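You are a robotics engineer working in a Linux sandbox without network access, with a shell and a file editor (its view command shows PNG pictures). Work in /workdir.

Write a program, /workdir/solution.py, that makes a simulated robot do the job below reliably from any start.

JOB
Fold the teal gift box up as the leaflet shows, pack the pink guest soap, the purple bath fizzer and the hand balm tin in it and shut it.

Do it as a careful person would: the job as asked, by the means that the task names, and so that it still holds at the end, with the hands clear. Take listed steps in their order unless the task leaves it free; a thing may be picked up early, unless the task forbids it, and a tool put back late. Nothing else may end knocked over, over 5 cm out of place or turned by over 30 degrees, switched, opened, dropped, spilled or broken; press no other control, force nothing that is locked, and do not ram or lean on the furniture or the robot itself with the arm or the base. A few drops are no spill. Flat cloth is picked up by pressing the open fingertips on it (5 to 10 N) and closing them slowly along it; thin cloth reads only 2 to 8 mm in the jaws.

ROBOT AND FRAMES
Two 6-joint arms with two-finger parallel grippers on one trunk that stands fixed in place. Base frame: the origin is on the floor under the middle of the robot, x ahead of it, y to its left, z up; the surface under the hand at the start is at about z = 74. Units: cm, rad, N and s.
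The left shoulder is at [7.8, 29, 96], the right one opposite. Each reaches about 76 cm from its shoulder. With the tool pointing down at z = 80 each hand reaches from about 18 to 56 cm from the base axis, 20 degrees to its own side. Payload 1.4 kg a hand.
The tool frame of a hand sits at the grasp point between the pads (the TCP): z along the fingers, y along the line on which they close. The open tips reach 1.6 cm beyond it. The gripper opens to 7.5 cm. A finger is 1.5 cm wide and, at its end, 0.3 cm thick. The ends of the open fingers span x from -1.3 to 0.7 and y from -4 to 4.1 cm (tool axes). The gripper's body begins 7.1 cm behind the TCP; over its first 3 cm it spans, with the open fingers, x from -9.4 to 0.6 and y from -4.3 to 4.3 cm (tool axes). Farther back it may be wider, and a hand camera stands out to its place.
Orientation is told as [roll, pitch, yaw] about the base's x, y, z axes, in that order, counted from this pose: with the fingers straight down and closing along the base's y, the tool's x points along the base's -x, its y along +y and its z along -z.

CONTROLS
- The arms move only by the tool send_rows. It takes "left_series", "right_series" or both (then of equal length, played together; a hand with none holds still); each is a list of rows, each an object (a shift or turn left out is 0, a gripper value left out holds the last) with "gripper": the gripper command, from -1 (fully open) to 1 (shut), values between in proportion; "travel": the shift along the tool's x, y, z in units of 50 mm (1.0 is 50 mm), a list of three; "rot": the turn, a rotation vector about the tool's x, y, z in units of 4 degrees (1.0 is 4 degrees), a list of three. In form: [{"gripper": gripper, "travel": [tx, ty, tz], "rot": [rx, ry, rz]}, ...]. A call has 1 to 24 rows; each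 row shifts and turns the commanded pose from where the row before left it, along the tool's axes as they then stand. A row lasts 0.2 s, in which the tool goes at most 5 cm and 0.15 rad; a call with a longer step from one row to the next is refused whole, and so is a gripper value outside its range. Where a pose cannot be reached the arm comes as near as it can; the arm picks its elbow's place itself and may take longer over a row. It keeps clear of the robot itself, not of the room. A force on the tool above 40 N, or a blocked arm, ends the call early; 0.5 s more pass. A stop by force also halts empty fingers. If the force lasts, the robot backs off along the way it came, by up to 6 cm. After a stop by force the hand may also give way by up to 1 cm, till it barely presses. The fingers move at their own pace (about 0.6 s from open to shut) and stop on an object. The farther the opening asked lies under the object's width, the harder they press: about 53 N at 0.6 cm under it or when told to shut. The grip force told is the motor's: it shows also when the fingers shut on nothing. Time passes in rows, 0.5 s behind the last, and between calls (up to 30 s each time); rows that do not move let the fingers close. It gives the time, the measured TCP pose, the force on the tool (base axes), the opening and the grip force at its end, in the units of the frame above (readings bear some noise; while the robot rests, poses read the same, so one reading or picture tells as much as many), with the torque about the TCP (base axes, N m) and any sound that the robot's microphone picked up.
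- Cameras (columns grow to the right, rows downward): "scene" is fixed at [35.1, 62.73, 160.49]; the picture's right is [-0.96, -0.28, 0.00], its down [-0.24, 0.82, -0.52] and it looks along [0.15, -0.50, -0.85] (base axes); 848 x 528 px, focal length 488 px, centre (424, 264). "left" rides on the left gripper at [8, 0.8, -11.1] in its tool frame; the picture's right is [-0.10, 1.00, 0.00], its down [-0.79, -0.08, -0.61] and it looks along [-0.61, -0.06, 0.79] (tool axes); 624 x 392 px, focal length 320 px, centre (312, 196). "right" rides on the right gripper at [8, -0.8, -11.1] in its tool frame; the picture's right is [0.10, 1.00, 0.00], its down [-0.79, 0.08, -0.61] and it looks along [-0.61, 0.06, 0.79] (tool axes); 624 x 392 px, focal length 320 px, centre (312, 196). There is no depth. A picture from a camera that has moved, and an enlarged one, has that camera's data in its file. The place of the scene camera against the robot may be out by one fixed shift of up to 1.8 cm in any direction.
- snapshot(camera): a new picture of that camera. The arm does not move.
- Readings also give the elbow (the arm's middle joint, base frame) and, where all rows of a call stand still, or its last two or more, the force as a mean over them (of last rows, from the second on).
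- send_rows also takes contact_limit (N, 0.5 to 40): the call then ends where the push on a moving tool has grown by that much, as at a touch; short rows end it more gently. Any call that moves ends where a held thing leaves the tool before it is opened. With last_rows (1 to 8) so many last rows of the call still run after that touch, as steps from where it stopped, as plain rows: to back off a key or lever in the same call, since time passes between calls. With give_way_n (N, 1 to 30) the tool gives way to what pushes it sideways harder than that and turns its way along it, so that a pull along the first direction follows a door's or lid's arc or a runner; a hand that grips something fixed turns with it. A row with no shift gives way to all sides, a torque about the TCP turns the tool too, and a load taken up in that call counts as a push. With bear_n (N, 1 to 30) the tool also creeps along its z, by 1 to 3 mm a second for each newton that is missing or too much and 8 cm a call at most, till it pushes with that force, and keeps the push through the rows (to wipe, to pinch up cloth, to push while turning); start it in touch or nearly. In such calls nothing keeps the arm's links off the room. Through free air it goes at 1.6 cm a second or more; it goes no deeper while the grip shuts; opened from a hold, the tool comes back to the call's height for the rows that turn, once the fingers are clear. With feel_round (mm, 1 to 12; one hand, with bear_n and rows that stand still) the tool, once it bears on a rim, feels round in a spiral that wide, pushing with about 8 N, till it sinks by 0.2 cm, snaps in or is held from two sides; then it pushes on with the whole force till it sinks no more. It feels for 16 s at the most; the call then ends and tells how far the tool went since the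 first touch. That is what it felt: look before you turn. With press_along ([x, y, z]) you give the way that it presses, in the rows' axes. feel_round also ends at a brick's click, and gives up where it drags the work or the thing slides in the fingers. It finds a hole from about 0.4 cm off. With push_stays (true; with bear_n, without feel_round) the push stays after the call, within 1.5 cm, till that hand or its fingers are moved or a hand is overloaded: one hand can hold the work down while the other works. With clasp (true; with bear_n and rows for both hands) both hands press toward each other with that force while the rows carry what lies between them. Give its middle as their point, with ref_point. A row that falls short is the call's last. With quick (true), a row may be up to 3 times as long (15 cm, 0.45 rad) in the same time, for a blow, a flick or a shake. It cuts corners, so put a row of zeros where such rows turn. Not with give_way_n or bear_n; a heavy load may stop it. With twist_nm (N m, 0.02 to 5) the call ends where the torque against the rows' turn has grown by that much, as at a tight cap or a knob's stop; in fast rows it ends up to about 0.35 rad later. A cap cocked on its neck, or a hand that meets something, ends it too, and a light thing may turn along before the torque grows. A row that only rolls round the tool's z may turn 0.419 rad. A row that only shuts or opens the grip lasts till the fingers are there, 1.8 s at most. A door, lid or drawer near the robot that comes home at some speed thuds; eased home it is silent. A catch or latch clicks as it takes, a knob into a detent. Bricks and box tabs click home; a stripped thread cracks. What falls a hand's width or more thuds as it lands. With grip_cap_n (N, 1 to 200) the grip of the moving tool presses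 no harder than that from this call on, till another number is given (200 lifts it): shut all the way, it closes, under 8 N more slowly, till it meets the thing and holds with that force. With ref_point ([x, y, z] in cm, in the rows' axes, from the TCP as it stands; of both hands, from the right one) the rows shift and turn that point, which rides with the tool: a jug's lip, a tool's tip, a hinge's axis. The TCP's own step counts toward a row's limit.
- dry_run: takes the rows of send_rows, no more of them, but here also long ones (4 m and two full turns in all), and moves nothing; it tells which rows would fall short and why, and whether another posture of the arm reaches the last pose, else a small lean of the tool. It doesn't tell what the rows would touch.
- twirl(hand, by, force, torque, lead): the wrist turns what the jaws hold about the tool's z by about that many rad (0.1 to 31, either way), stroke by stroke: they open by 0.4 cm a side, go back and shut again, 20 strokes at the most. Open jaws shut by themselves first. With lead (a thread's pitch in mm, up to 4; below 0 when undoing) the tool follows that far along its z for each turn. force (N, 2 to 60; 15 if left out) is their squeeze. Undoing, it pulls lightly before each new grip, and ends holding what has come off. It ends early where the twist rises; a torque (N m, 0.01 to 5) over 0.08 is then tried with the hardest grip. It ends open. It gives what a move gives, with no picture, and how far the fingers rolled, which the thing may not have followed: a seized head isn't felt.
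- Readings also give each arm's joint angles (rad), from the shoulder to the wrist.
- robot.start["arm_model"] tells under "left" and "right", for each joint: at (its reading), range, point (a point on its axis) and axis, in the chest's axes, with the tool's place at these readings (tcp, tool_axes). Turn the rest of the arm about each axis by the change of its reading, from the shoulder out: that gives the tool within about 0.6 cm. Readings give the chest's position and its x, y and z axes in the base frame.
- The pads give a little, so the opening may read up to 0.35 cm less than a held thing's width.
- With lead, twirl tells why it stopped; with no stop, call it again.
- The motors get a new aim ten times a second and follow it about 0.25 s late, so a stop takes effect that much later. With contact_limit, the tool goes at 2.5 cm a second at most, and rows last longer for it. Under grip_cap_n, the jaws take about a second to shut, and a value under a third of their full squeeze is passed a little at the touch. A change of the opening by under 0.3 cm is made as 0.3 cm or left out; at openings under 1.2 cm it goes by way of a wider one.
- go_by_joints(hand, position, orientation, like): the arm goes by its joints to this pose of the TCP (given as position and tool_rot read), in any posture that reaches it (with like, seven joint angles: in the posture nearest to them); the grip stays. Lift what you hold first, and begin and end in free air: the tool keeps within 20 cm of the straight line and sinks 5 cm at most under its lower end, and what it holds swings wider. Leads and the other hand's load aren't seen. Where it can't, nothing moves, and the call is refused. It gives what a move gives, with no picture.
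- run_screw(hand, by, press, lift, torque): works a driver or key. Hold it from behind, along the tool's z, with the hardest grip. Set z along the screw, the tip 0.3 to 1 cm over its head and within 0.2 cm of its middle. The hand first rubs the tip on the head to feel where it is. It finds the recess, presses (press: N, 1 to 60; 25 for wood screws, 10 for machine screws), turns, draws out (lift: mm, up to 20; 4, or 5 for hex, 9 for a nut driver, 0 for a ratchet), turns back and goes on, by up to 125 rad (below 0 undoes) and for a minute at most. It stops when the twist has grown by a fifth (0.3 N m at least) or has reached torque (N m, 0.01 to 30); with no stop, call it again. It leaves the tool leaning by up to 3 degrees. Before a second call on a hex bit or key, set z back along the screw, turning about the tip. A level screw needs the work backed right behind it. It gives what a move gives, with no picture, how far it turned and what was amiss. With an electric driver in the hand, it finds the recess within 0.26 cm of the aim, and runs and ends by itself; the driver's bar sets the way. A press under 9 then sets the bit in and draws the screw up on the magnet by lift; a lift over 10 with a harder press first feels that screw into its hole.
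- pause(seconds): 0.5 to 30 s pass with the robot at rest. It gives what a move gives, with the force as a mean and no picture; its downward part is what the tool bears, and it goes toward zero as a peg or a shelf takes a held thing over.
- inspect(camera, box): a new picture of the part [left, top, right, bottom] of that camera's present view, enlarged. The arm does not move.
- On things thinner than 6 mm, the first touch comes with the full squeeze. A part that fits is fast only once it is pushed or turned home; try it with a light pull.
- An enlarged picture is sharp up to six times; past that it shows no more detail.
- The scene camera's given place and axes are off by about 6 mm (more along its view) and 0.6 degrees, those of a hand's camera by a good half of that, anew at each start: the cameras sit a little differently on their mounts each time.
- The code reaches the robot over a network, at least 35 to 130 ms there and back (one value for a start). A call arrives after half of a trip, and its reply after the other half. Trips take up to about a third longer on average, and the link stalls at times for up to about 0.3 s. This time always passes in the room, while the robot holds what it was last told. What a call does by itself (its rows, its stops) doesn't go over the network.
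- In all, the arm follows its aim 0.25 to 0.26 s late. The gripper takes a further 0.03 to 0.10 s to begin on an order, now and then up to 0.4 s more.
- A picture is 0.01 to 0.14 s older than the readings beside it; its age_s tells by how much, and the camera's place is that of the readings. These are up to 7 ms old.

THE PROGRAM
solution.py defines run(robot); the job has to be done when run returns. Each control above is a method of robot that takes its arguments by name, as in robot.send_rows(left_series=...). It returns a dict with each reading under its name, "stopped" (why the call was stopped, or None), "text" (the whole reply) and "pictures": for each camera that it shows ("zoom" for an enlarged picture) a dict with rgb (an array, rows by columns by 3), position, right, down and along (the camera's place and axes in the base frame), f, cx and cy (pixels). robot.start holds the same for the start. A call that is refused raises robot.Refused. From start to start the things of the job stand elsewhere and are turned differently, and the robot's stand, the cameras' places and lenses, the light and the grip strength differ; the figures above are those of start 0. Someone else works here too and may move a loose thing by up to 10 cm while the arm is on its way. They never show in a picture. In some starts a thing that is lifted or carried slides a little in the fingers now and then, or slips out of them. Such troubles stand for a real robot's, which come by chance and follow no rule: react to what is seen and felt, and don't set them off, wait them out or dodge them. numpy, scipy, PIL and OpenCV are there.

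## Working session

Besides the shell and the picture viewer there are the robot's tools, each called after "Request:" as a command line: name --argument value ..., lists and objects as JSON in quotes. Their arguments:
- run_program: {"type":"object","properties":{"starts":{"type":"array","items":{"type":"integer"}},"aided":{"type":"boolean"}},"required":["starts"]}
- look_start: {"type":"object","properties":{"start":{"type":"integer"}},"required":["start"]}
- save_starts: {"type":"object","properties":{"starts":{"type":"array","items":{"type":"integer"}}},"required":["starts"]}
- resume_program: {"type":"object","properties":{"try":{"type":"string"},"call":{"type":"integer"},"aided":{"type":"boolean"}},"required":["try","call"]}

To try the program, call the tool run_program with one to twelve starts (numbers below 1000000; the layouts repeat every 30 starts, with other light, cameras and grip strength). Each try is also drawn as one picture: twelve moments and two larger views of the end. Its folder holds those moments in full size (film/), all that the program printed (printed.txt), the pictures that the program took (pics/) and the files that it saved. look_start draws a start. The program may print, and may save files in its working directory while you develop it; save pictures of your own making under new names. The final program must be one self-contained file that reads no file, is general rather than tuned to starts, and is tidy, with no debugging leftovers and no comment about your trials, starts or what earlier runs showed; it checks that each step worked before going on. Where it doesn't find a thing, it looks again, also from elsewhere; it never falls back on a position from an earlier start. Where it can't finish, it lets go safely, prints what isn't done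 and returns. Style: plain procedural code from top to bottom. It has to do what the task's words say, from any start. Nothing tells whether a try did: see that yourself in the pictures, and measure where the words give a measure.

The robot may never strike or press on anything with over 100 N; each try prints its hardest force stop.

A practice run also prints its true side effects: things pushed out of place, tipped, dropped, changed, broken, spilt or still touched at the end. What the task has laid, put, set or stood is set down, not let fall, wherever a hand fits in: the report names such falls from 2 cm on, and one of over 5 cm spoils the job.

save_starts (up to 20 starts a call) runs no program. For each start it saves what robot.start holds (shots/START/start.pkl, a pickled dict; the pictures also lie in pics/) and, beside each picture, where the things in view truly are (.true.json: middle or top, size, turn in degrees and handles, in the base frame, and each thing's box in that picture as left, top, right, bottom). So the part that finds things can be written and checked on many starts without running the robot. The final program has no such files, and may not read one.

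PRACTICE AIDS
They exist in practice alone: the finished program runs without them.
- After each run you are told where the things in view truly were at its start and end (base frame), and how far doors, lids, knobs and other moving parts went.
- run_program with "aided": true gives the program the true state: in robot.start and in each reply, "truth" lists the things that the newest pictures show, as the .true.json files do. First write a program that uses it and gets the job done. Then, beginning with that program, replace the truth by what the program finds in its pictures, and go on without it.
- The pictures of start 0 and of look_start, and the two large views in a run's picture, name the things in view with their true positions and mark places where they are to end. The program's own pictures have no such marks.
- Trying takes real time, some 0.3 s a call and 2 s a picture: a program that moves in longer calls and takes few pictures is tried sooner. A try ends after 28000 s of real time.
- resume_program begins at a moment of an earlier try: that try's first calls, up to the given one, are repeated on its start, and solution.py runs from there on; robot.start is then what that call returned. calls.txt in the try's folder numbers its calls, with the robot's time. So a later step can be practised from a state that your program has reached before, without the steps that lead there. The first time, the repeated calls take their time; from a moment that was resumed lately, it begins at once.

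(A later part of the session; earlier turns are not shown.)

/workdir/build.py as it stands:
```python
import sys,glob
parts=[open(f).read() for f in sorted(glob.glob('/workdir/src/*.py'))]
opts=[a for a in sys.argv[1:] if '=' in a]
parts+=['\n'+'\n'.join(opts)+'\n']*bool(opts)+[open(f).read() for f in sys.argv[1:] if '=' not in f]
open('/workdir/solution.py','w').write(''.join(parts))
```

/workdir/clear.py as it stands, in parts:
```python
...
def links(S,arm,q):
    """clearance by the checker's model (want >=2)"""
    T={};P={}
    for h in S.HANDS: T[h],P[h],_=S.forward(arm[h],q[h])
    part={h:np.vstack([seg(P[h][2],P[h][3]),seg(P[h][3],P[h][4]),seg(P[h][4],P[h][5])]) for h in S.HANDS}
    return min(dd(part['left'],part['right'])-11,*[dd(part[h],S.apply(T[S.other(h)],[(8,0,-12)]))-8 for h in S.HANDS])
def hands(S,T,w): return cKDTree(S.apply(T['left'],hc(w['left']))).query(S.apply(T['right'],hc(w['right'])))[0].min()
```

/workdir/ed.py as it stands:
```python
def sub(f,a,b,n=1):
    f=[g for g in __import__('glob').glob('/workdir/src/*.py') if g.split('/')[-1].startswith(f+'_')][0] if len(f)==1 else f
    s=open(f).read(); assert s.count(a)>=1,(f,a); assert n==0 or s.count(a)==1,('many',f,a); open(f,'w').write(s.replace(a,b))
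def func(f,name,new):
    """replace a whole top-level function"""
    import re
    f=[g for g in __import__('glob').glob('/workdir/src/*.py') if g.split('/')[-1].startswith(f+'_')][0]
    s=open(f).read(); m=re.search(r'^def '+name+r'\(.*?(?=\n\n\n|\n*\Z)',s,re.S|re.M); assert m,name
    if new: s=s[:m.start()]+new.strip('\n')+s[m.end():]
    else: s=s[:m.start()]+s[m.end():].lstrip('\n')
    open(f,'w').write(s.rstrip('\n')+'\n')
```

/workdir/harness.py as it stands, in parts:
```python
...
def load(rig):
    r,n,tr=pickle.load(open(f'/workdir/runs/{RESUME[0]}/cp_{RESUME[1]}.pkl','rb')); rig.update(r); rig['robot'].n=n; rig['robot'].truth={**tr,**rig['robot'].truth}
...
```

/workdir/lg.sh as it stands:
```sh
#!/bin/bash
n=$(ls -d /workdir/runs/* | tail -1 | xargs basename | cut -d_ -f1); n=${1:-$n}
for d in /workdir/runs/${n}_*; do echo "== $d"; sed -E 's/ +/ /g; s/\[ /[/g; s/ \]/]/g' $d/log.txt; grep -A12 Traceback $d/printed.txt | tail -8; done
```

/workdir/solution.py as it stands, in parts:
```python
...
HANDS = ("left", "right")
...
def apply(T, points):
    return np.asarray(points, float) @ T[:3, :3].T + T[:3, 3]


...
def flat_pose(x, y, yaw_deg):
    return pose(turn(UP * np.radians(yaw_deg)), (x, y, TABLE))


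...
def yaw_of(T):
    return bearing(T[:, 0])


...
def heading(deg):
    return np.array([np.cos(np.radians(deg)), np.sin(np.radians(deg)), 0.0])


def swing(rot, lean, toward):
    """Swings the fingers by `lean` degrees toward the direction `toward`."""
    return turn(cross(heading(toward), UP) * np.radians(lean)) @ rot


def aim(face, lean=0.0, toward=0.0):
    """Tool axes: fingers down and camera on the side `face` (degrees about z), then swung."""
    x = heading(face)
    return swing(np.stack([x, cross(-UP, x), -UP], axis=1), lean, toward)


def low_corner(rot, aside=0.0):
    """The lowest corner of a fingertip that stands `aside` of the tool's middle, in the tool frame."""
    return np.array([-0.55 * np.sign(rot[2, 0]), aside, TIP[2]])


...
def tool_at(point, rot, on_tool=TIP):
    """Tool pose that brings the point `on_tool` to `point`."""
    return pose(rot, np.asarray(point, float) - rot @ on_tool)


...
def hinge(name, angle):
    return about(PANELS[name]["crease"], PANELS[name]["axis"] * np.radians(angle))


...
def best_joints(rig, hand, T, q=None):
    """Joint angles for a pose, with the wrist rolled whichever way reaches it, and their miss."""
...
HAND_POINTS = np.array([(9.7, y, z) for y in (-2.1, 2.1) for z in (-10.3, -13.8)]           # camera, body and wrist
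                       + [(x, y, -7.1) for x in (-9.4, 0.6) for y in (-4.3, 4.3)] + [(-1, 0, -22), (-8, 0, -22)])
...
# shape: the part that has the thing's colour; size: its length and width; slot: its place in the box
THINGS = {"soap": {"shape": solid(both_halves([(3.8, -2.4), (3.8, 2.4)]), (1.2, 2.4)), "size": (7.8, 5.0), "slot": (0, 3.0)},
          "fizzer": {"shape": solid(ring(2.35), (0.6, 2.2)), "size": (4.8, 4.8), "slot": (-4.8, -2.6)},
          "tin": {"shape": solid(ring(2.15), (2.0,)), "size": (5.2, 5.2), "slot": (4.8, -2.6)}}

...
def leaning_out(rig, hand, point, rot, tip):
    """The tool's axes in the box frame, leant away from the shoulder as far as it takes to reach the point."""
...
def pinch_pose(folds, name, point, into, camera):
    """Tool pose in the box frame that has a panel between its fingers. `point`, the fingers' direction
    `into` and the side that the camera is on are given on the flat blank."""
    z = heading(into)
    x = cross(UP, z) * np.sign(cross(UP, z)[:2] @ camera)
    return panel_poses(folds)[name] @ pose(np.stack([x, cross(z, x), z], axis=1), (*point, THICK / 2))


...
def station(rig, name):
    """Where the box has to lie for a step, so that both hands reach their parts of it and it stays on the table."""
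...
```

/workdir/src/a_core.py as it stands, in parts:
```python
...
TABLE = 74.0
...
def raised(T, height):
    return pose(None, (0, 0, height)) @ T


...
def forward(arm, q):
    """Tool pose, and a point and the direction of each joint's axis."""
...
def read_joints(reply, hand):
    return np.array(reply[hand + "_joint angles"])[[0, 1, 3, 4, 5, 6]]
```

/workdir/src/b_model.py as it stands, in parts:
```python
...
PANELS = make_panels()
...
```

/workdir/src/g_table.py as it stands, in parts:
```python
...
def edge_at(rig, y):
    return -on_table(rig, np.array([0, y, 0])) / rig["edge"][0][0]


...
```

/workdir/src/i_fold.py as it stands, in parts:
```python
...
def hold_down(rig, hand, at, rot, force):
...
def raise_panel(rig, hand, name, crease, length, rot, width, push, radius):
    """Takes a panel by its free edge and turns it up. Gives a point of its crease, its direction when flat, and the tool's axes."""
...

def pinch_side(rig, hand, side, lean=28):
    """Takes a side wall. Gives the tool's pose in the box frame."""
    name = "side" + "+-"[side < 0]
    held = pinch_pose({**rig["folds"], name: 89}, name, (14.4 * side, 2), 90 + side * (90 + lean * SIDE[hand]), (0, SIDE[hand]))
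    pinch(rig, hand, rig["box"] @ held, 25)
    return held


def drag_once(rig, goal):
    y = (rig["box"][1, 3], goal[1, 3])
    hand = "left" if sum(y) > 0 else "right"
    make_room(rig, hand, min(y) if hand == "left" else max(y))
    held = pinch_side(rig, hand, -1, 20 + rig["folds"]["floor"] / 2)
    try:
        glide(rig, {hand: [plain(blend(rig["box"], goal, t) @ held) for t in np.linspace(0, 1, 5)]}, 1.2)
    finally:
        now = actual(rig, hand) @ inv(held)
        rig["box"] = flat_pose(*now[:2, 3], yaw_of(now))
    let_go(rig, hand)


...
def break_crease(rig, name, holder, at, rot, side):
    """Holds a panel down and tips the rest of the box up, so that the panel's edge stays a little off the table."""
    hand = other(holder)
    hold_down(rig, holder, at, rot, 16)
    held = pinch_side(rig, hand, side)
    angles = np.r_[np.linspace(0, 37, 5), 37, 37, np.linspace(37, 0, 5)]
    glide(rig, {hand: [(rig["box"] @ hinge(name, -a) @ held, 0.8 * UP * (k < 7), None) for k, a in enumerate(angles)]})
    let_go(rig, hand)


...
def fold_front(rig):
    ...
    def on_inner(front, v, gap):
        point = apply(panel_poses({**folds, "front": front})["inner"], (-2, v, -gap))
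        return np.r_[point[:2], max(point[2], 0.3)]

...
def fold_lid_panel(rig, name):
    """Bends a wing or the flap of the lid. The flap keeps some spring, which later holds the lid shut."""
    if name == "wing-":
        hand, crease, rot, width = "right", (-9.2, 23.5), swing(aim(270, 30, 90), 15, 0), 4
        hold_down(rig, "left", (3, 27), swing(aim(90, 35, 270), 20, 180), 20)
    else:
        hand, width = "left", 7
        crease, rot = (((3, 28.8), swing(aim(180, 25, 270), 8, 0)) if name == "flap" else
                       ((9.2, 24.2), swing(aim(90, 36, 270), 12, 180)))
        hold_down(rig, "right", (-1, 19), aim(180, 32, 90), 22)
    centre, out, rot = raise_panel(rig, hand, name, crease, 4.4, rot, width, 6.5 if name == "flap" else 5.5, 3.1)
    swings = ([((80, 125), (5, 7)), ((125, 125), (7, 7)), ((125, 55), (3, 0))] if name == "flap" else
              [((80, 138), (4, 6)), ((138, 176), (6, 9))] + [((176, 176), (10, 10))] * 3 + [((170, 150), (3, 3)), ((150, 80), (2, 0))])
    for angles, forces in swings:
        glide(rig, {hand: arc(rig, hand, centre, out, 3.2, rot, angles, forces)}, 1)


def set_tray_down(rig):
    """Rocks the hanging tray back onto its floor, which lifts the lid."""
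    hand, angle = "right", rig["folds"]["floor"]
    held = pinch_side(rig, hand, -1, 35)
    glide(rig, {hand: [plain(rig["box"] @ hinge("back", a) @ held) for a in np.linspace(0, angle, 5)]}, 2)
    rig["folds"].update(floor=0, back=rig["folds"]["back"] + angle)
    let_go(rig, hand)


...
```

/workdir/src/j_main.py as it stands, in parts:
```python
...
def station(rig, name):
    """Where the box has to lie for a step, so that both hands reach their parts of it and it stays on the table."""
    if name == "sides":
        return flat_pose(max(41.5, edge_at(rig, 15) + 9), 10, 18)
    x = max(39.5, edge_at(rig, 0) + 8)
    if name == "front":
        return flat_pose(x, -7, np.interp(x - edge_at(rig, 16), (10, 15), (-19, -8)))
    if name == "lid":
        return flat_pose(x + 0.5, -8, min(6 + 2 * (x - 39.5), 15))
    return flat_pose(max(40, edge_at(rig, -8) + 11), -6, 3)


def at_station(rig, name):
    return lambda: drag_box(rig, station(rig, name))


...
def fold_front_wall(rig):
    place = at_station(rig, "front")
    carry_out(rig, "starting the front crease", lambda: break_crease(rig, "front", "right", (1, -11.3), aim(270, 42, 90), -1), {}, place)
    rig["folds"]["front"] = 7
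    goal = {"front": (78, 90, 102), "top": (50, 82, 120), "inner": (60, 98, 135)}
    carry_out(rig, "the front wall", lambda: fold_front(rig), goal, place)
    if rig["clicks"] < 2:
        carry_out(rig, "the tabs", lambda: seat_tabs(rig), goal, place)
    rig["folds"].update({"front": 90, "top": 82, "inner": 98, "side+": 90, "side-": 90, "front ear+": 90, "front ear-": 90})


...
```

```bash
cd /workdir && grep -n "^def " exph.py; sed -n '/^def pre_/,/^def /p' exph.py | head -60; grep -hn "pre_\w*(\|tilt_\w*(" runs/04[5-9]*/solution.py runs/05*/solution.py | grep -v "def " | cut -d: -f2- | sort | uniq -c | cut -c1-260
```

```text
5:def log(*a): print(*a,file=LOG,flush=True)
18:def save(rig,name):
20:def restore(robot,run,name):
23:def angs(rig): return {SHORT[t['name'][14:]]:t['now'] for t in rig['robot'].truth.values() if 'now' in t}
24:def ang(rig,n): return angs(rig)[n]
25:def boxnow(rig,off=(-.77,.31)):
29:def st(rig,B,tag='',hands=HANDS):
38:def zoom(rig,P,half=60):
41:def begin18(robot):
45:def swing(R,lean,toward): return turn(cross(heading(toward),UP)*np.radians(lean))@R
46:def lowtip(R,y=0): return np.array([-.55*np.sign(R[2,0]),y,1.6])
47:def W(B,p,R,F=(0,0,0),tip=TIP,w=None): return (B@tool_at(p,R,tip),B[:3,:3]@np.array(F,float),w)
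48:def P(T,w=None): return (T,NO_PUSH,w)
49:def tipnow(rig,B,h): return apply(inv(B)@actual(rig,h),rig['tip'][h])
50:def away(rig,h):
53:def hold(rig,B,h,at,R,n=20,z=.3,zt=11):
57:def arc(rig,B,h,c,o,w,r,R,a0,a1,f0,f1,step=1.0):
65:def catch(rig,B,h,edge,out,R,w,push):
75:def tilt(rig,B,h,edge,out,R,top=25,L=24.55,push=4.5,w=7.5):
83:def fold(rig,B,h,c,out,L,R,w=4,push=5,lift_n=1.,r=4.1,w1=2.5,a0=0):
94:def folds(rig): return {LONG.get(k,k):v for k,v in angs(rig).items()}
95:def pinch_pose(folds,name,point,into,camera):
98:def back_off(T,d): return T@pose(None,(0,0,-d))
99:def grip(rig,h,w,cap=None,rows=1):
103:def see(rig): rig['robot'].snapshot(camera='scene')
104:def drag_by_wall(rig,B,B2,h,v=4):
109:def twist_ear(rig,B,h,s,e,tops,lean=15,a0=0,side=86):
119:def look(rig,B,tag='look',half=80): see(rig); zoom(rig,apply(B,(0,-3,2)),half); st(rig,B,tag,[])
120:def tilt_by_wall(rig,B,h,crease_v,top,v=4):
127:def crush(rig,B,h,c,out,R,goal=160,r=4.3):
135:def twist_ear(rig,B,h,s,e,tops,lean=15,a0=None,side=86):
147:def tilt_by_wall(rig,B,h,crease_v,top,v=5.5):
154:def retreat(rig,h,d=6): glide(rig,{h:[P(back_off(actual(rig,h),.5)),P(back_off(actual(rig,h),d))]},2.5)
155:def under(rig,B,h,edge,out,R,depth=1.5):
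163:def begin(robot):
170:def rise(rig,h,d=5): glide(rig,{h:[P(actual(rig,h)),P(pose(None,(0,0,d))@actual(rig,h))]},2)
172:def move_item(rig,name,to,yaw_to=None,z_to=0,h='right'):
185:def twist_ear(rig,B,h,s,e,tops,side=88):
198:def tilt_by_wall(rig,B,h,crease_v,top,v=4):
206:def crush2(rig,B,h,c,out,R,r=3.5,fs=(7,10,14,20)):
213:def front_grip(u=0): return tool_at((u,-7.8,3.8),aim(180,10,0))
214:def grip_side(rig,B,h,s,v=3,lean=25):
217:def tip_over(rig,B,h,G,name,top):
222:def let_go(rig,h,w=3,d=4):
224:def resync(rig,h):
229:def crush3(rig,B,h,c,out,R,r=3.5,top=176,f=8):
232:def stand_tray(rig,B,top=92):
241:def pack_item(rig,B,name,to,h='right'):
```

```bash
cd /workdir && sed -n 198,223p exph.py; for r in runs/03[5-9]* runs/04* runs/05*; do sed -n '/^def run(robot)/,$p' $r/solution.py | grep -B2 "tilt_by_wall(\|tip_over(" | cut -c1-230 | sed "s#^#$(basename $r | cut -c1-3) #"; done | tail -24
```

```text
def tilt_by_wall(rig,B,h,crease_v,top,v=4):
    G=pinch_pose({'side-':87},'side-',(-14.4,v),-15 if h=='left' else 15,(0,SIDE[h])); rig['tip'][h]=TIP
    transit(rig,{h:P(back_off(B@G,4),3)},8); glide(rig,{h:[P(B@G)]},1.5); grip(rig,h,0,25); st(rig,B,'pinched',[h])
    def way(a,f=2): return (B@about(np.array([0,crease_v,.13]),np.radians([-np.sign(crease_v)*a,0,0]))@G,UP*f,None)
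    glide(rig,{h:[way(a) for a in np.linspace(0,top,5)]},1.5); st(rig,B,'tilted',[h])
    glide(rig,{h:[way(a,0) for a in np.linspace(top,0,5)]},1.5); st(rig,B,'down',[h])
    grip(rig,h,3); glide(rig,{h:[P(back_off(B@G,4))]},2); st(rig,B,'left',[h])

def crush2(rig,B,h,c,out,R,r=3.5,fs=(7,10,14,20)):
    o=heading(out); arc(rig,B,h,c,o,UP,r,R,80,138,4,6)
    for f in fs:
        p=tipnow(rig,B,h)-c; a=np.degrees(np.arctan2(p@UP,p@o))%360
        t=np.radians(min(a+15,175)); n=unit(UP*np.cos(t)-o*np.sin(t)-.3*UP)
        glide(rig,{h:[W(B,c+r*(o*np.cos(t)+UP*np.sin(t)),R,n*f,rig['tip'][h])]},.8); st(rig,B,f'force{f} from{a:.0f}',[h])
    arc(rig,B,h,c,o,UP,r,R,170,150,3,3); arc(rig,B,h,c,o,UP,r,R,150,80,2,0)
def front_grip(u=0): return tool_at((u,-7.8,3.8),aim(180,10,0))
def grip_side(rig,B,h,s,v=3,lean=25):
    sg='+-'[s<0]; G=pinch_pose({'side'+sg:90},'side'+sg,(14.4*s,v),90+90*s+s*lean*SIDE[h],(0,SIDE[h])); rig['tip'][h]=TIP
    transit(rig,{h:P(back_off(B@G,4),4)},8); glide(rig,{h:[P(B@G)]},1.5); grip(rig,h,0,25); return G
def tip_over(rig,B,h,G,name,top):
    p=PANELS[name]
    def way(a,f=.8): return (B@about(p['crease'],p['axis']*np.radians(-a))@G,UP*f,None)
    ok=glide(rig,{h:[way(a) for a in np.linspace(0,top,5)]},2.5); st(rig,B,'tilted',[h])
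    return ok and glide(rig,{h:[way(a,0) for a in np.linspace(top,0,5)]},2.5)
def let_go(rig,h,w=3,d=4):
    grip(rig,h,w); glide(rig,{h:[P(back_off(aimed(rig,h)[0],d))]},2)
036     rig=restore(robot,'034_start18','ears'); B=boxnow(rig); h='right'
036     retreat(rig,h,3); R=aim(270,42,90); glide(rig,{h:[W(B,(1,-11.3,1.5),R,tip=lowtip(R)),W(B,(1,-11.3,.3),R,tip=lowtip(R)),W(B,(1,-11.3,.3),R,(0,0,-18),lowtip(R))]},.8)
036     tilt_by_wall(rig,B,'left',-8.15,40)
041     save(rig,'ears')
041     hold(rig,B,h,(1,-11.3),aim(270,42,90),18)
041     tilt_by_wall(rig,B,'left',-8.15,38)
042     save(rig,'ears')
042     hold(rig,B,h,(1,-11.3),aim(270,42,90),18)
042     tilt_by_wall(rig,B,'left',-8.15,38)
051     B2=flat_pose(40,-9,5); G=grip_side(rig,B,h,-1,2,28)
051     glide(rig,{h:[P(blend(B,B2,t)@G) for t in np.linspace(0,1,5)]},1.2); see(rig); st(rig,B2,'dragged',[h]); B=boxnow(rig)
051     hold(rig,B,'left',(0,30.7),aim(90,30,270),15); tip_over(rig,B,h,G,'flap',38); rise(rig,'left',3)
051     hold(rig,B,'left',(11.2,24),swing(aim(90,30,270),10,180),15); tip_over(rig,B,h,G,'wing+',38); rise(rig,'left',3)
051     let_go(rig,h); see(rig); st(rig,B,'free',[]); B=boxnow(rig)
051     hold(rig,B,'left',(-11.2,24),swing(aim(90,25,270),10,0),15); G=grip_side(rig,B,h,1,2,28); tip_over(rig,B,h,G,'wing-',38); rise(rig,'left',3)
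052         for _ in range(3):
052             if G is None: see(rig); B=boxnow(rig); G=grip_side(rig,B,h,s,2,28)
052             if tip_over(rig,B,h,G,name,37): break
```

```bash
cd /workdir && python3 - <<'P'
from ed import *
sub('h','"slot": (0, 3.0)','"slot": (-0.3, 3.3)'); sub('h','(-4.8, -2.6)','(-6, -2.8)'); sub('h','(4.8, -2.6)','(5.3, -2.8)')
P
python3 build.py harness.py
cat > kk.py <<'P'
import pickle,numpy as np,os,sys
sys.path.insert(0,'/workdir'); os.makedirs('/tmp/t',exist_ok=True); os.chdir('/tmp/t')
import solution as S, clear
from solution import *
print=S._print
rig=pickle.load(open('/tmp/mock/10/cp_6.0.pkl','rb'))[0]
for h in HANDS: rig['dq'][h]=np.zeros(6)
def ev(TL,TR,w=(0,0)):
    T={'left':TL,'right':TR}; r={h:best_joints(rig,h,T[h]) for h in HANDS}
    st=min(np.maximum(P[:,0]-17.5,P[:,2]-89).min() for P in (apply(T[h],HAND_POINTS) for h in HANDS))
    return np.array([clear.links(S,rig['arm'],{h:r[h][0] for h in HANDS}),clear.hands(S,T,dict(zip(HANDS,w))),st,-r['left'][1],-r['right'][1]])
def worst(pairs,w=(0,0)): return np.min([ev(a,b,w) for a,b in pairs],0)
def holdT(h,B,at,rot):
    rig['box']=B; p=np.array([*at,.3]); t=low_corner(rot); return B@tool_at(p,leaning_out(rig,h,p,rot,t),t)
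P
cat > t.py <<'P'
from kk import *
import glob
for n in range(20):
    try: r=pickle.load(open(f'/tmp/mock/{n}/cp_1.0.pkl','rb'))[0]
    except: continue
    print(n,*[(k,station(r,k)[:2,3],round(yaw_of(station(r,k)))) for k in ('front','lid','end')]) if n in(0,1,3,8,9,15) else 0
Bs=[flat_pose(39.5,-7,-8),flat_pose(39.5,-7,-19),flat_pose(44,-7,-19)]
for v,lean in ((2,28),(4,15),(4,28),(5.5,28),(5.5,40)):
  for hl in (42,52):
    held=pinch_pose({'side-':89},'side-',(-14.4,v),-lean,(0,1))
    print(v,lean,hl,*[worst([(B@hinge('front',-a)@held,holdT('right',B,(1,-11.3),aim(270,hl,90))) for a in (0,18,37)]) for B in Bs])
P
python3 t.py
```

```text
0 ('front', array([39.5, -7. ]), -9) ('lid', array([40., -8.]), 6) ('end', array([40., -6.]), 3)
1 ('front', array([44.1, -7. ]), -18) ('lid', array([44.6, -8. ]), 15) ('end', array([48.2, -6. ]), 3)
3 ('front', array([39.5, -7. ]), -18) ('lid', array([40., -8.]), 6) ('end', array([42.2, -6. ]), 3)
8 ('front', array([39.5, -7. ]), -19) ('lid', array([40., -8.]), 6) ('end', array([40.4, -6. ]), 3)
9 ('front', array([39.5, -7. ]), -11) ('lid', array([40., -8.]), 6) ('end', array([40., -6.]), 3)
15 ('front', array([39.5, -7. ]), -19) ('lid', array([40., -8.]), 6) ('end', array([40., -6.]), 3)
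2 28 42 [-1.5  2.3  6.1 -0.  -0. ] [-0.8  2.3  4.2 -0.  -0. ] [-0.8  2.3  8.7 -0.  -0. ]
2 28 52 [ 0.4  2.6  6.1 -0.  -0. ] [ 1.3  2.6  4.2 -0.  -0. ] [ 1.5  2.6  8.7 -0.  -0. ]
4 15 42 [-0.2  2.3  6.2 -2.  -0. ] [-1.6  2.3  4.5 -0.4 -0. ] [-0.9  2.3  9.  -1.  -0. ]
4 15 52 [ 1.5  2.3  6.2 -2.  -0. ] [ 0.3  2.3  4.5 -0.4 -0. ] [ 1.   2.3  9.  -1.  -0. ]
4 28 42 [-0.4  2.6  6.3 -0.  -0. ] [ 0.7  2.6  4.8 -0.  -0. ] [ 0.7  2.6  9.3 -0.  -0. ]
4 28 52 [ 1.7  3.7  6.3 -0.  -0. ] [ 3.   3.7  4.8 -0.  -0. ] [ 3.2  3.7  9.3 -0.  -0. ]
5.5 28 42 [ 0.6  3.3  6.5 -0.  -0. ] [ 1.8  3.3  5.2 -0.  -0. ] [ 2.   3.3  9.7 -0.  -0. ]
5.5 28 52 [ 2.7  4.8  6.5 -0.  -0. ] [ 4.2  4.8  5.2 -0.  -0. ] [ 4.4  4.8  9.7 -0.  -0. ]
5.5 40 42 [ 3.8  5.3  6.6 -0.  -0. ] [ 5.4  5.3  5.6 -0.  -0. ] [ 5.5  5.3 10.1 -0.  -0. ]
5.5 40 52 [ 6.1  6.9  6.6 -0.  -0. ] [ 7.8  6.9  5.6 -0.  -0. ] [ 8.1  6.9 10.1 -0.  -0. ]
```

```bash
cd /workdir && cat > t.py <<'P'
from kk import *
Bs=[flat_pose(39.5,-7,-8),flat_pose(39.5,-7,-19),flat_pose(44,-7,-19)]
for name,at,rot,side in (("flap", (0, 30.7), aim(90, 30, 270), -1),("wing+", (11.2, 24), swing(aim(90, 30, 270), 10, 180), -1),("wing-", (-11.2, 24), swing(aim(90, 25, 270), 10, 0), 1)):
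  for v,lean in ((2,28),(5,40)):
    sg='side'+'+-'[side<0]; held=pinch_pose({sg:89},sg,(14.4*side,v),90+side*(90-lean),(0,-1))
    print(name,v,lean,*[worst([(holdT('left',B,at,rot),B@hinge(name,-a)@held) for a in (0,18,37)]) for B in Bs])
for hat,hr in (((-1,19),aim(180,32,90)),((2,19),aim(180,32,90)),((2,19),aim(180,40,90)),((2,19),aim(210,35,90))):
    rot=swing(aim(90,36,270),12,0)
    print(hat,*[worst([(B@tool_at(p,rot,low_corner(rot,w/2*np.sign(rot[:,1]@heading(180)))),holdT('right',B,hat,hr)) for p,w in (((-15.4,24.2,0),7),((-15.4,24.2,10),7),((-10,24.2,3.2),2.5),((-6,24.2,.5),2.5))],(4,0)) for B in Bs])
P
python3 t.py; sed -n '/^def run(robot)/,$p' runs/053*/solution.py runs/054*/solution.py | grep -n "wing" | cut -c1-250
```

```text
flap 2 28 [ 5.  11.9  7.7 -0.  -2. ] [ 4.4 11.9  6.4 -0.  -3.1] [ 6.2 11.9 10.9 -0.  -4.1]
flap 5 40 [ 4.  11.3  8.  -0.  -0. ] [ 3.1 11.3  7.1 -0.  -0.9] [ 5.6 11.3 11.6 -0.  -2.3]
wing+ 2 28 [18.  15.2  7.7 -0.  -0. ] [15.5 15.2  6.4 -0.  -0. ] [14.2 15.2 10.9 -6.5 -0. ]
wing+ 5 40 [18.4 14.7  8.  -0.  -0. ] [16.4 14.6  7.1 -0.  -0. ] [14.9 14.8 11.6 -6.5 -0. ]
wing- 2 28 [17.2 14.4  7.2 -0.  -0. ] [17.9 14.4 11.5 -0.  -0. ] [18.  14.4 16.  -0.  -0. ]
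wing- 5 40 [16.9 13.9  7.2 -0.  -0. ] [17.9 13.9 11.5 -0.  -0. ] [17.9 13.9 16.  -0.  -0. ]
(-1, 19) [ 9.5  3.6  6.3 -0.  -0. ] [ 9.5  3.6 11.1 -0.  -0. ] [ 9.5  3.6 15.6 -0.  -0. ]
(2, 19) [ 9.4  5.7  6.3 -0.  -0. ] [ 9.4  5.7 11.1 -0.  -0. ] [ 9.4  5.7 15.6 -0.  -0. ]
(2, 19) [11.2  5.7  6.3 -0.  -0. ] [11.2  5.7 11.1 -0.  -0. ] [11.2  5.7 15.6 -0.  -0. ]
(2, 19) [10.5  5.6  6.3 -0.  -0. ] [10.6  5.6 11.1 -0.  -0. ] [10.8  5.8 15.6 -0.  -0. ]
3:    hold(rig,B,'left',(3,27.5),swing(aim(90,35,270),20,180))
4:    R=swing(aim(270,30,90),15,0)
6:    if ang(rig,'wing-')<40: return
8:    rise(rig,'left'); transit(rig,{'left':W(B,(8,38,12),aim(90,25,270),w=7.5)}); see(rig); st(rig,B,'free',[]); B=boxnow(rig); save(rig,'wing')
10:    R=swing(aim(90,36,270),12,180)
12:    if ang(rig,'wing+')<40: return
13:    crush2(rig,B,'left',c,0,R); save(rig,'wings')
14:    R=swing(aim(180,25,270),8,0)
204:                ("wing", "lid", (9.2, 0), (0, -sign, 0),
650:SHORT={'left side':'side-','right side':'side+','left front ear':'fe-','right front ear':'fe+','left back ear':'be-','right back ear':'be+','front wall':'front','wall top':'top','inner wall':'inner','back wall':'back','lid':'lid','left lid wing':
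689:def swing(R,lean,toward): return turn(cross(heading(toward),UP)*np.radians(lean))@R
887:    rig=restore(robot,'053_start48','wing'); B=boxnow(rig); resync(rig,'left')
889:    R=swing(aim(90,36,270),12,180)
891:    if ang(rig,'wing+')<40: return
893:    R=swing(aim(180,25,270),8,0)
```

```bash
cd /workdir && python3 - <<'P'
from ed import *
sub('i','def pinch_side(rig, hand, side, lean=28):','def pinch_side(rig, hand, side, v, lean):')
sub('i','(14.4 * side, 2), 90','(14.4 * side, v), 90')
sub('i','pinch_side(rig, hand, -1, 20 + rig','pinch_side(rig, hand, -1, 2, 20 + rig')
sub('i','pinch_side(rig, hand, side)','pinch_side(rig, hand, side, 5, 40)')
sub('i','pinch_side(rig, hand, -1, 35)','pinch_side(rig, hand, -1, 2, 35)')
s=open('src/i_fold.py').read(); i=s.index('    if name == "wing-":\n'); j=s.index('    centre, out, rot = raise_panel(rig, hand, name, crease, 4.4')
s=s[:i]+'''    hand, side = "left", -PANELS[name]["axis"][1]
    crease, rot = (((9.2 * side, 24.2), swing(aim(90, 36, 270), 12 * side, 180)) if side else
                   ((3, 28.8), swing(aim(180, 25, 270), 8, 0)))
    hold_down(rig, "right", (2 if side < 0 else -1, 19), aim(180, 32, 90), 22)
'''+s[j:].replace('rot, width, 6.5 if name == "flap" else 5.5','rot, 7, 5.5 if side else 6.5')
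open('src/i_fold.py','w').write(s)
sub('j','''    if name == "front":
        return flat_pose(x, -7, np.interp(x - edge_at(rig, 16), (10, 15), (-19, -8)))
''','''    if name == "front":
        return flat_pose(x, -7, np.interp(x - edge_at(rig, 16), (10, 15), (-19, -8)))
    if name == "far wing":
        return flat_pose(x, -7, max(yaw_of(station(rig, "front")), 3 * (x - 39.5) - 17))
''')
sub('j','''    place = at_station(rig, "front")
    for name, at, rot, side in (("flap", (0, 30.7), aim(90, 30, 270), -1),
                                ("wing+", (11.2, 24), swing(aim(90, 30, 270), 10, 180), -1),
                                ("wing-", (-11.2, 24), swing(aim(90, 25, 270), 10, 0), 1)):
''','''    for name, at, rot, side in (("wing+", (11.2, 24), swing(aim(90, 30, 270), 10, 180), -1),
                                ("flap", (0, 30.7), aim(90, 30, 270), -1),
                                ("wing-", (-11.2, 24), swing(aim(90, 25, 270), 10, 0), 1)):
        place = at_station(rig, "far wing" if name == "wing+" else "front")
''')
P
python3 build.py harness.py && ./mockall.sh 1 3 7 8 10 12 15 18
```

```text
1: The box is folded, packed and shut. 3 pushes 4 strokes sim 850.
3: The box is folded, packed and shut. 3 pushes 3 strokes sim 828.
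7: The box is folded, packed and shut. 3 pushes 3 strokes sim 822.
8: The box is folded, packed and shut. 9 pushes 9 strokes sim 894.
10: The box is folded, packed and shut. 1 pushes 1 strokes sim 787.
12: The box is folded, packed and shut. 2 pushes 2 strokes sim 785.
15: The box is folded, packed and shut. 8 pushes 9 strokes sim 911.
18: The box is folded, packed and shut. 0 pushes 0 strokes sim 754.
2.3 short fold_side:16<carry_out:7 1 1:0.9
2.3 stand catch_edge:9<raise_panel:7 1 7:1.2
2.4 short fold_side:16<carry_out:7 2 12:0.7 18:0.7
4.2 stand fold_front:11<carry_out:7 3 3:0.5 8:-0.6 15:-0.6
4.2 stand transit:11<fold_front:10 3 3:0.5 8:-0.6 15:-0.6
5.2 miss right break_crease:6<carry_out:7 4 1:2.3 3:0.6 8:0.9 15:0.9
```

```bash
cd /workdir && python3 - <<'P'
from ed import *
sub('i','["inner"], (-2, v, -gap))','["inner"], (1.5 - front / 23, v, -gap))')
P
python3 build.py OVERRIDE=1 harness.py
```

```text
(no output)
```

Request:
run_program --starts '[0,18]' --aided true

```text
start 0: the program ran to its end; ended at 329 s after 172 calls; force stops 0; side effects: none; picture: runs/059_start0/film.png
truly, at the start (base frame, cm): teal gift box middle [43.5, 18.0, 74.1], turned -11.0 degrees; pink guest soap middle [41.5, -5.8, 75.2], turned 159.0 degrees; teal gift box inside top [43.5, 18.2, 74.3], turned -11.0 degrees; purple bath fizzer middle [43.3, -21.9, 75.1], turned -155.0 degrees; hand balm tin middle [57.3, -14.0, 75.0], turned -154.0 degrees; teal gift box left front ear middle [29.3, 9.9, 74.1], turned to -0.0 degrees (shut 90.0, open 0.0); teal gift box left side middle [31.4, 20.4, 74.1], turned to 0.0 degrees (shut 90.0, open 0.0); teal gift box front wall middle [41.4, 7.4, 74.1], turned to -0.0 degrees (shut 90.0, open 0.0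); teal gift box wall top middle [40.8, 4.5, 74.1], turned to -0.0 degrees (shut 90.0, open 0.0); teal gift box inner wall middle [40.2, 1.6, 74.1], turned to -0.0 degrees (shut 90.0, open 0.0); teal gift box left back ear middle [33.6, 31.0, 74.1], turned to 0.0 degrees (shut 90.0, open 0.0); teal gift box back wall middle [45.6, 28.6, 74.1], turned to -0.0 degrees (shut 90.0, open 0.0); teal gift box right front ear middle [53.5, 5.0, 74.1], turned to -0.0 degrees (shut 90.0, open 0.0); teal gift box right side middle [55.6, 15.6, 74.1], turned to 0.0 degrees (shut 90.0, open 0.0); teal gift box left lid wing middle [36.7, 41.3, 74.1], turned to 0.0 degrees (shut 90.0, open 0.0); teal gift box lid middle [47.7, 38.7, 74.1], turned to 0.0 degrees (shut 90.0, open 0.0)
truly, at the end (base frame, cm): teal gift box middle [41.6, 12.0, 74.2], turned 19.0 degrees; pink guest soap middle [47.1, -37.2, 75.2], turned -179.0 degrees; teal gift box inside top [41.5, 12.2, 74.3], turned 19.0 degrees; purple bath fizzer middle [36.8, -37.3, 75.1], turned -161.0 degrees; hand balm tin middle [56.2, -37.0, 75.0], turned -163.0 degrees; teal gift box left back ear middle [27.4, 17.8, 76.7], turned to -37.4 degrees (shut 90.0, open 0.0); teal gift box left front ear middle [34.1, -1.4, 76.7], turned to -37.4 degrees (shut 90.0, open 0.0); teal gift box left lid wing middle [23.9, 28.6, 74.2], turned to 1.4 degrees (shut 90.0, open 0.0); teal gift box left side middle [32.4, 8.8, 76.8], turned to 87.6 degrees (shut 90.0, open 0.0); teal gift box back wall middle [38.0, 22.2, 74.1], turned to -0.0 degrees (shut 90.0, open 0.0); teal gift box lid middle [34.6, 31.9, 74.2], turned to 0.0 degrees (shut 90.0, open 0.0); teal gift box lid flap middle [31.4, 41.2, 74.2], turned to -0.0 degrees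 (shut 90.0, open 0.0); teal gift box wall top middle [46.2, -1.0, 74.2], turned to -0.0 degrees (shut 90.0, open 0.0); teal gift box inner wall middle [47.1, -3.8, 74.2], turned to -0.0 degrees (shut 90.0, open 0.0); teal gift box front wall middle [45.2, 1.8, 74.2], turned to 0.3 degrees (shut 90.0, open 0.0); teal gift box right lid wing middle [45.1, 36.0, 74.2], turned to 1.4 degrees (shut 90.0, open 0.0)
truly, parts that move: teal gift box left front ear turns from 90 (shut) to 0 (open) degrees: -0 at the start, -76.6 to -0 on the way, -37.4 at the end; teal gift box left side turns from 90 (shut) to 0 (open) degrees: 0 at the start, 0 to 160.9 on the way, 87.6 at the end; teal gift box front wall turns from 90 (shut) to 0 (open) degrees: -0 at the start, -0 to 1.6 on the way, 0.3 at the end; teal gift box wall top turns from 90 (shut) to 0 (open) degrees: -0 at the start, -0 to -0 on the way, -0 at the end; teal gift box inner wall turns from 90 (shut) to 0 (open) degrees: -0 at the start, -0 to -0 on the way, -0 at the end; teal gift box left back ear turns from 90 (shut) to 0 (open) degrees: 0 at the start, -76.6 to 0.1 on the way, -37.4 at the end; teal gift box back wall turns from 90 (shut) to 0 (open) degrees: -0 at the start, -0 to 1.7 on the way, -0 at the end; teal gift box right front ear turns from 90 (shut) to 0 (open) degrees: -0 at the start, -0 to -0 on the way, 0 at the end
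Trouble with the soap: stopped in row 5 (right hand): the held thing left the tool; the commanded pose is now the measured one.
Trouble with a side wall: an arm fell short of its way.
Trouble with a side wall: an arm fell short of its way.
Trouble with a side wall: an arm fell short of its way.
Trouble with a side wall: an arm fell short of its way.
Stopped, since a side wall didn't work. Not done: the side walls, the ears, the front wall, the lid's creases, packing, shutting the box.

start 18: the program ran to its end; ended at 177 s after 103 calls; force stops 0; side effects: none; picture: runs/059_start18/film.png
truly, at the start (base frame, cm): teal gift box middle [41.6, 11.6, 74.1], turned 17.0 degrees; pink guest soap middle [29.4, -14.4, 75.2], turned -113.0 degrees; teal gift box inside top [41.5, 11.8, 74.3], turned 17.0 degrees; purple bath fizzer middle [48.6, -14.2, 75.1], turned 37.0 degrees; hand balm tin middle [52.4, -26.2, 75.0], turned 71.0 degrees; teal gift box left side middle [29.8, 8.0, 74.1], turned to 0.0 degrees (shut 90.0, open 0.0); teal gift box left front ear middle [32.9, -2.3, 74.1], turned to -0.0 degrees (shut 90.0, open 0.0); teal gift box left back ear middle [26.7, 18.3, 74.1], turned to 0.0 degrees (shut 90.0, open 0.0); teal gift box front wall middle [44.7, 1.2, 74.1], turned to -0.0 degrees (shut 90.0, open 0.0); teal gift box back wall middle [38.4, 22.0, 74.1], turned to -0.0 degrees (shut 90.0, open 0.0); teal gift box wall top middle [45.6, -1.6, 74.1], turned to -0.0 degrees (shut 90.0, open 0.0); teal gift box left lid wing middle [24.5, 28.9, 74.1], turned to 0.0 degrees (shut 90.0, open 0.0); teal gift box inner wall middle [46.4, -4.4, 74.1], turned to -0.0 degrees (shut 90.0, open 0.0); teal gift box lid middle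 [35.4, 31.8, 74.1], turned to 0.0 degrees (shut 90.0, open 0.0); teal gift box right side middle [53.3, 15.2, 74.1], turned to 0.0 degrees (shut 90.0, open 0.0); teal gift box right front ear middle [56.5, 4.9, 74.1], turned to -0.0 degrees (shut 90.0, open 0.0)
truly, at the end (base frame, cm): teal gift box middle [41.6, 11.6, 74.1], turned 17.0 degrees; pink guest soap middle [38.2, -34.0, 75.2], turned 179.0 degrees; teal gift box inside top [41.5, 11.8, 74.3], turned 17.0 degrees; purple bath fizzer middle [48.2, -32.4, 75.1], turned 27.0 degrees; hand balm tin middle [56.1, -30.3, 75.0], turned 69.0 degrees; teal gift box left back ear middle [26.7, 18.3, 74.1], turned to 0.0 degrees (shut 90.0, open 0.0); teal gift box left lid wing middle [24.5, 28.9, 74.1], turned to 0.0 degrees (shut 90.0, open 0.0); teal gift box left front ear middle [32.9, -2.3, 74.1], turned to -0.0 degrees (shut 90.0, open 0.0); teal gift box back wall middle [38.4, 22.0, 74.1], turned to -0.0 degrees (shut 90.0, open 0.0); teal gift box lid middle [35.4, 31.8, 74.1], turned to 0.0 degrees (shut 90.0, open 0.0); teal gift box left side middle [29.8, 8.0, 74.1], turned to 0.0 degrees (shut 90.0, open 0.0); teal gift box lid flap middle [32.5, 41.2, 74.1], turned to 0.0 degrees (shut 90.0, open 0.0); teal gift box wall top middle [45.6, -1.6, 74.1], turned to -0.0 degrees (shut 90.0, open 0.0); teal gift box inner wall middle [46.4, -4.4, 74.1], turned to -0.0 degrees (shut 90.0, open 0.0); teal gift box front wall middle [44.7, 1.2, 74.1], turned to -0.0 degrees (shut 90.0, open 0.0); teal gift box right lid wing middle [46.1, 35.4, 74.1], turned to 0.0 degrees (shut 90.0, open 0.0)
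truly, parts that move: teal gift box left side turns from 90 (shut) to 0 (open) degrees: 0 at the start, 0 to 0 on the way, 0 at the end; teal gift box left front ear turns from 90 (shut) to 0 (open) degrees: -0 at the start, -0 to -0 on the way, -0 at the end; teal gift box left back ear turns from 90 (shut) to 0 (open) degrees: 0 at the start, 0 to 0 on the way, 0 at the end; teal gift box front wall turns from 90 (shut) to 0 (open) degrees: -0 at the start, -0 to -0 on the way, -0 at the end; teal gift box back wall turns from 90 (shut) to 0 (open) degrees: -0 at the start, -0 to -0 on the way, -0 at the end; teal gift box wall top turns from 90 (shut) to 0 (open) degrees: -0 at the start, -0 to -0 on the way, -0 at the end; teal gift box left lid wing turns from 90 (shut) to 0 (open) degrees: 0 at the start, 0 to 0 on the way, 0 at the end; teal gift box inner wall turns from 90 (shut) to 0 (open) degrees: -0 at the start, -0 to -0 on the way, -0 at the end
Trouble with starting a side's crease: an arm fell short of its way.
Trouble with starting a side's crease: an arm fell short of its way.
Trouble with starting a side's crease: an arm fell short of its way.
Trouble with starting a side's crease: an arm fell short of its way.
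Stopped, since starting a side's crease didn't work. Not done: the side walls, the ears, the front wall, the lid's creases, packing, shutting the box.
```

```bash
cd /workdir && ./lg.sh 059 | cut -c1-250
```

```text
== /workdir/runs/059_start0
box [43.6 17.8] -12 off [0.1 -0.2 -1.3] edge 25.8 4.5 dq [0.8 -0.1 0. -0.5 1.2 -1.5] [-0.6 0.3 -0.2 1.7 1.4 3.6] misfit 1.7 14
CP 1.0 call 35 t62 clear_table
 thing41 fizzer (array([42.8, -22.5]), 0, 2794) err [-0.7 -0.3 -0.]
 thing49 fizzer (array([35.9, -37.6]), 0, 562) err [-1. -0.1 -0.]
 thing51 soap (array([40.9, -6.]), -22, 8304) err [-0.8 0. -1.]
 STOP 94.6 stopped in row 5 (right hand): the held thing left the tool; the commanded pose is now the measured one
!! Trouble with the soap: stopped in row 5 (right hand): the held thing left the tool; the commanded pose is now the measured one.
 thing61 fizzer (array([35.9, -37.5]), 0, 917) err [-1. 0. -0.]
 thing63 soap (array([46.5, -7.5]), -22, 4013) err [-1. -0. 0.]
 thing65 fizzer (array([35.9, -37.4]), 0, 902) err [-1. 0.2 -0.]
 thing67 soap (array([46.8, -7.6]), -23, 7671) err [-0.7 -0.2 -1.]
 thing75 soap (array([45.9, -37.]), 0, 1650) err [-1.4 0.4 -1.]
 thing75 fizzer (array([35.9, -37.3]), 0, 916) err [-1. 0.2 -0.]
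 thing77 tin (array([57.2, -14.8]), 0, 3799) err [-0.2 -0.6 -0.]
 thing85 soap (array([45.9, -37.1]), 1, 1296) err [-1.4 0.3 0.]
 thing85 fizzer (array([35.9, -37.5]), 0, 834) err [-1. 0. -0.]
 thing87 soap (array([46.2, -36.9]), 0, 2106) err [-1. 0.6 -1.]
CP 2.0 call 87 t150 fold_sides
 look90 [43.5 17.9] -12 ag0.98 err[-0.1 0.1] 0.0
 stroke left [60.5 46.5] [39.8 48.8] lean 22
 predicted [41.4 16.5] 18
 look97 [39.7 15.7] 13 ag0.99 err[-0.3 0.2] 0.1
 stroke left [26.4 49.3] [25.1 40.6] lean 8
 predicted [41.9 10.9] 20
 look103 [41.3 12.] 18 ag0.99 err[-0.3 0.2] 0.1
CP 2.1 call 103 t182 starting a side's crease
 look115 [41.4 11.9] 18 ag0.99 err[-0.2 0.1] 0.4
CP 2.2 call 115 t210 starting a side's crease
 look127 [41.5 11.9] 19 ag0.98 err[-0.2 0.2] 0.8
CP 2.3 call 127 t238 a side wall
 look144 [41.5 11.8] 18 ag0.98 err[-0.2 0.1] 0.7 fe-=-38/-37 side-=87/88 be-=-35/-37
CP 2.4 call 144 t274 a side wall
 STOP 278.9 right hand out of reach, approached as far as the arm can: row 21 (row 21: the arm would meet the other arm; short by 1.4 cm and 0.105 rad)
 look151 [41.5 11.8] 19 ag0.98 err[-0.2 0.1] 0.8 fe+=-2/0 side+=6/6 be+=-3/0
!! Trouble with a side wall: an arm fell short of its way.
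 STOP 293.0 right hand out of reach, approached as far as the arm can: row 21 (row 21: the arm would meet the other arm; short by 1.5 cm and 0.122 rad)
 look158 [41.5 11.8] 18 ag0.98 err[-0.2 0.1] 0.7 fe+=-2/0 side+=6/6 be+=-2/0
!! Trouble with a side wall: an arm fell short of its way.
 STOP 306.7 right hand out of reach, approached as far as the arm can: row 21 (row 21: the arm would meet the other arm; short by 1.5 cm and 0.122 rad)
 look165 [41.5 11.8] 19 ag0.98 err[-0.2 0.1] 0.8 fe+=-2/0 side+=6/6 be+=-3/0
!! Trouble with a side wall: an arm fell short of its way.
 STOP 320.5 right hand out of reach, approached as far as the arm can: row 21 (row 21: the arm would meet the other arm; short by 1.3 cm and 0.105 rad)
 look172 [41.5 11.9] 19 ag0.98 err[-0.2 0.1] 0.8 fe+=-1/0 side+=6/6 be+=-3/0
!! Trouble with a side wall: an arm fell short of its way.
!! Stopped, since a side wall didn't work. Not done: the side walls, the ears, the front wall, the lid's creases, packing, shutting the box.
END wall 320 cpu 10
== /workdir/runs/059_start18
 MISS right 0.7 [0.94, 0.9, 0.95, 1.13, 1.77, 1.93] transit:11<survey:13
box [40.6 12.1] 18 off [-1. 0.5 1.1] edge 21.9 13.5 dq [-1.2 0.3 0.2 3.1 1.2 6.9] [0.5 0.2 0.2 0.1 -1.3 -5.4] misfit 2.0 14
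CP 1.0 call 34 t60 clear_table
 thing38 soap (array([28.9, -14.3]), 68, 6756) err [0.5 -0.4 1.]
 thing48 fizzer (array([47.9, -14.]), 0, 2857) err [0.3 -0.3 -0.]
 thing58 tin (array([52.6, -25.6]), 0, 428) err [1.1 0.1 -0.]
 thing60 tin (array([52.1, -25.9]), 0, 4034) err [0.7 -0.2 -0.]
CP 2.0 call 68 t118 fold_sides
 look71 [40.5 12.1] 18 ag0.97 err[-0.1 -0.] -0.0
CP 2.1 call 71 t121 starting a side's crease
 STOP 125.6 right hand out of reach, approached as far as the arm can: row 17 (row 17: the arm would meet the other arm; short by 0.9 cm and 0.07 rad)
 look78 [40.6 12.1] 18 ag0.97 err[-0.1 -0.1] -0.0
!! Trouble with starting a side's crease: an arm fell short of its way.
 STOP 138.0 right hand out of reach, approached as far as the arm can: row 17 (row 17: the arm would meet the other arm; short by 0.7 cm and 0.052 rad)
 look87 [40.6 12.1] 18 ag0.97 err[-0.1 -0.1] -0.0
!! Trouble with starting a side's crease: an arm fell short of its way.
 STOP 153.0 right hand out of reach, approached as far as the arm can: row 17 (row 17: the arm would meet the other arm; short by 1.0 cm and 0.087 rad)
 look94 [40.6 12.1] 18 ag0.97 err[-0.1 -0.1] -0.0
!! Trouble with starting a side's crease: an arm fell short of its way.
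 STOP 166.4 right hand out of reach, approached as far as the arm can: row 18 (row 18: the arm would meet the other arm; short by 1.6 cm and 0.122 rad)
 look103 [40.6 12.1] 18 ag0.97 err[-0. -0.] -0.2
!! Trouble with starting a side's crease: an arm fell short of its way.
!! Stopped, since starting a side's crease didn't work. Not done: the side walls, the ears, the front wall, the lid's creases, packing, shutting the box.
END wall 144 cpu 6
```

```bash
cd /workdir && cat > t.py <<'P'
from kk import *
for run,cp,at,rot in (('059_start0','2.4',(-2,1),swing(aim(270,20,90),30,0)),('059_start18','2.1',(-11.5,-1),aim(270,20,90)),('059_start0','2.1',(-11.5,-1),aim(270,20,90))):
    r=pickle.load(open(f'/workdir/runs/{run}/cp_{cp}.pkl','rb'))[0]
    T=raised(r['box']@tool_at((*at,1.8),rot,low_corner(rot)),0); T=raised(T,TABLE+(8.9 if cp=='2.4' else 8)+1.6-T[2,3])
    q={'left':read_joints(r['reply'],'left'),'right':best_joints(r,'right',T)[0]-r['dq']['right']}
    print(run,cp,clear.links(S,r['arm'],q))
    for h in HANDS:
        F,P,_=forward(r['arm'][h],q[h]); print(h,*P[2:],'tcp',F[:3,3],'cam',apply(F,(8,0,-12)),q[h])
P
python3 t.py; sed -n '/^ *7[2-4]/p' runs/059_start18/calls.txt | cut -c1-300; tail -22 runs/059_start18/steps.txt | head -8| cut -c1-200
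```

```text
059_start0 2.4 3.1043298870970375
left [  8.8  29.2 122.4] [ 33.   22.2 120.9] [ 36.1  21.3 113.1] [ 31.9  22.3 110. ] tcp [26.1 21.8 97.5] cam [ 19.5  21.8 110.3] [0.3 0.  1.8 1.4 1.5 0.3]
right [ 15.9 -14.7 116.8] [ 28.1   4.3 105.5] [ 32.2  10.7 102.1] [31.6  9.8 96.9] tcp [38.3 13.1 85.2] cam [38.6  0.6 92.3] [ 1.   0.7  1.6  0.2  1.6 -1.1]
059_start18 2.1 3.8778806241832644
left [  8.2  29.3 122.4] [ 32.1  21.4 121.2] [ 35.7  20.2 113.8] [ 31.9  21.3 110.3] tcp [27.2 21.4 97.3] cam [ 19.6  23.  109.5] [0.3 0.  1.8 1.3 1.5 0.2]
right [ 16.3 -15.  116.8] [ 29.8   4.5 108.2] [ 32.9   9.1 101.9] [30.4  7.  97.6] tcp [30.2  7.2 83.8] cam [32.8 -4.1 92.5] [ 1.   0.7  1.5  0.8  1.3 -0.8]
059_start0 2.1 4.208260132552679
left [  8.9  29.2 122.4] [ 33.1  22.2 120.9] [ 36.1  21.4 113.2] [ 31.9  22.4 110.1] tcp [26.1 21.9 97.5] cam [ 19.5  21.7 110.4] [0.3 0.  1.8 1.4 1.5 0.3]
right [ 16.4 -14.8 116.6] [ 29.8   4.9 108.1] [ 33.    9.5 101.9] [30.4  7.7 97.7] tcp [30.5  8.7 83.9] cam [34.8 -2.5 92. ] [ 1.   0.7  1.5  0.7  1.3 -1. ]
72 125.6 s send_rows
73 126.8 s send_rows
74 127.9 s send_rows
 look71 [40.5 12.1] 18 ag0.97 err[-0.1 -0.] -0.0
CP 2.1 call 71 t121 starting a side's crease
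 STOP 125.6 right hand out of reach, approached as far as the arm can: row 17 (row 17: the arm would meet the other arm; short by 0.9 cm and 0.07 rad)
 127 stand_clear:9 R[-14.2 -9.3 11.8] F[-0.1 0.2 0.8] box[0.1 0.] 0 t0 
 look78 [40.6 12.1] 18 ag0.97 err[-0.1 -0.1] -0.0
!! Trouble with starting a side's crease: an arm fell short of its way.
 STOP 138.0 right hand out of reach, approached as far as the arm can: row 17 (row 17: the arm would meet the other arm; short by 0.7 cm and 0.052 rad)
 139 stand_clear:9 R[-14.4 -9.1 11.9] F[-0. 0. 0.2] box[0. 0.1] 0 t0 
```

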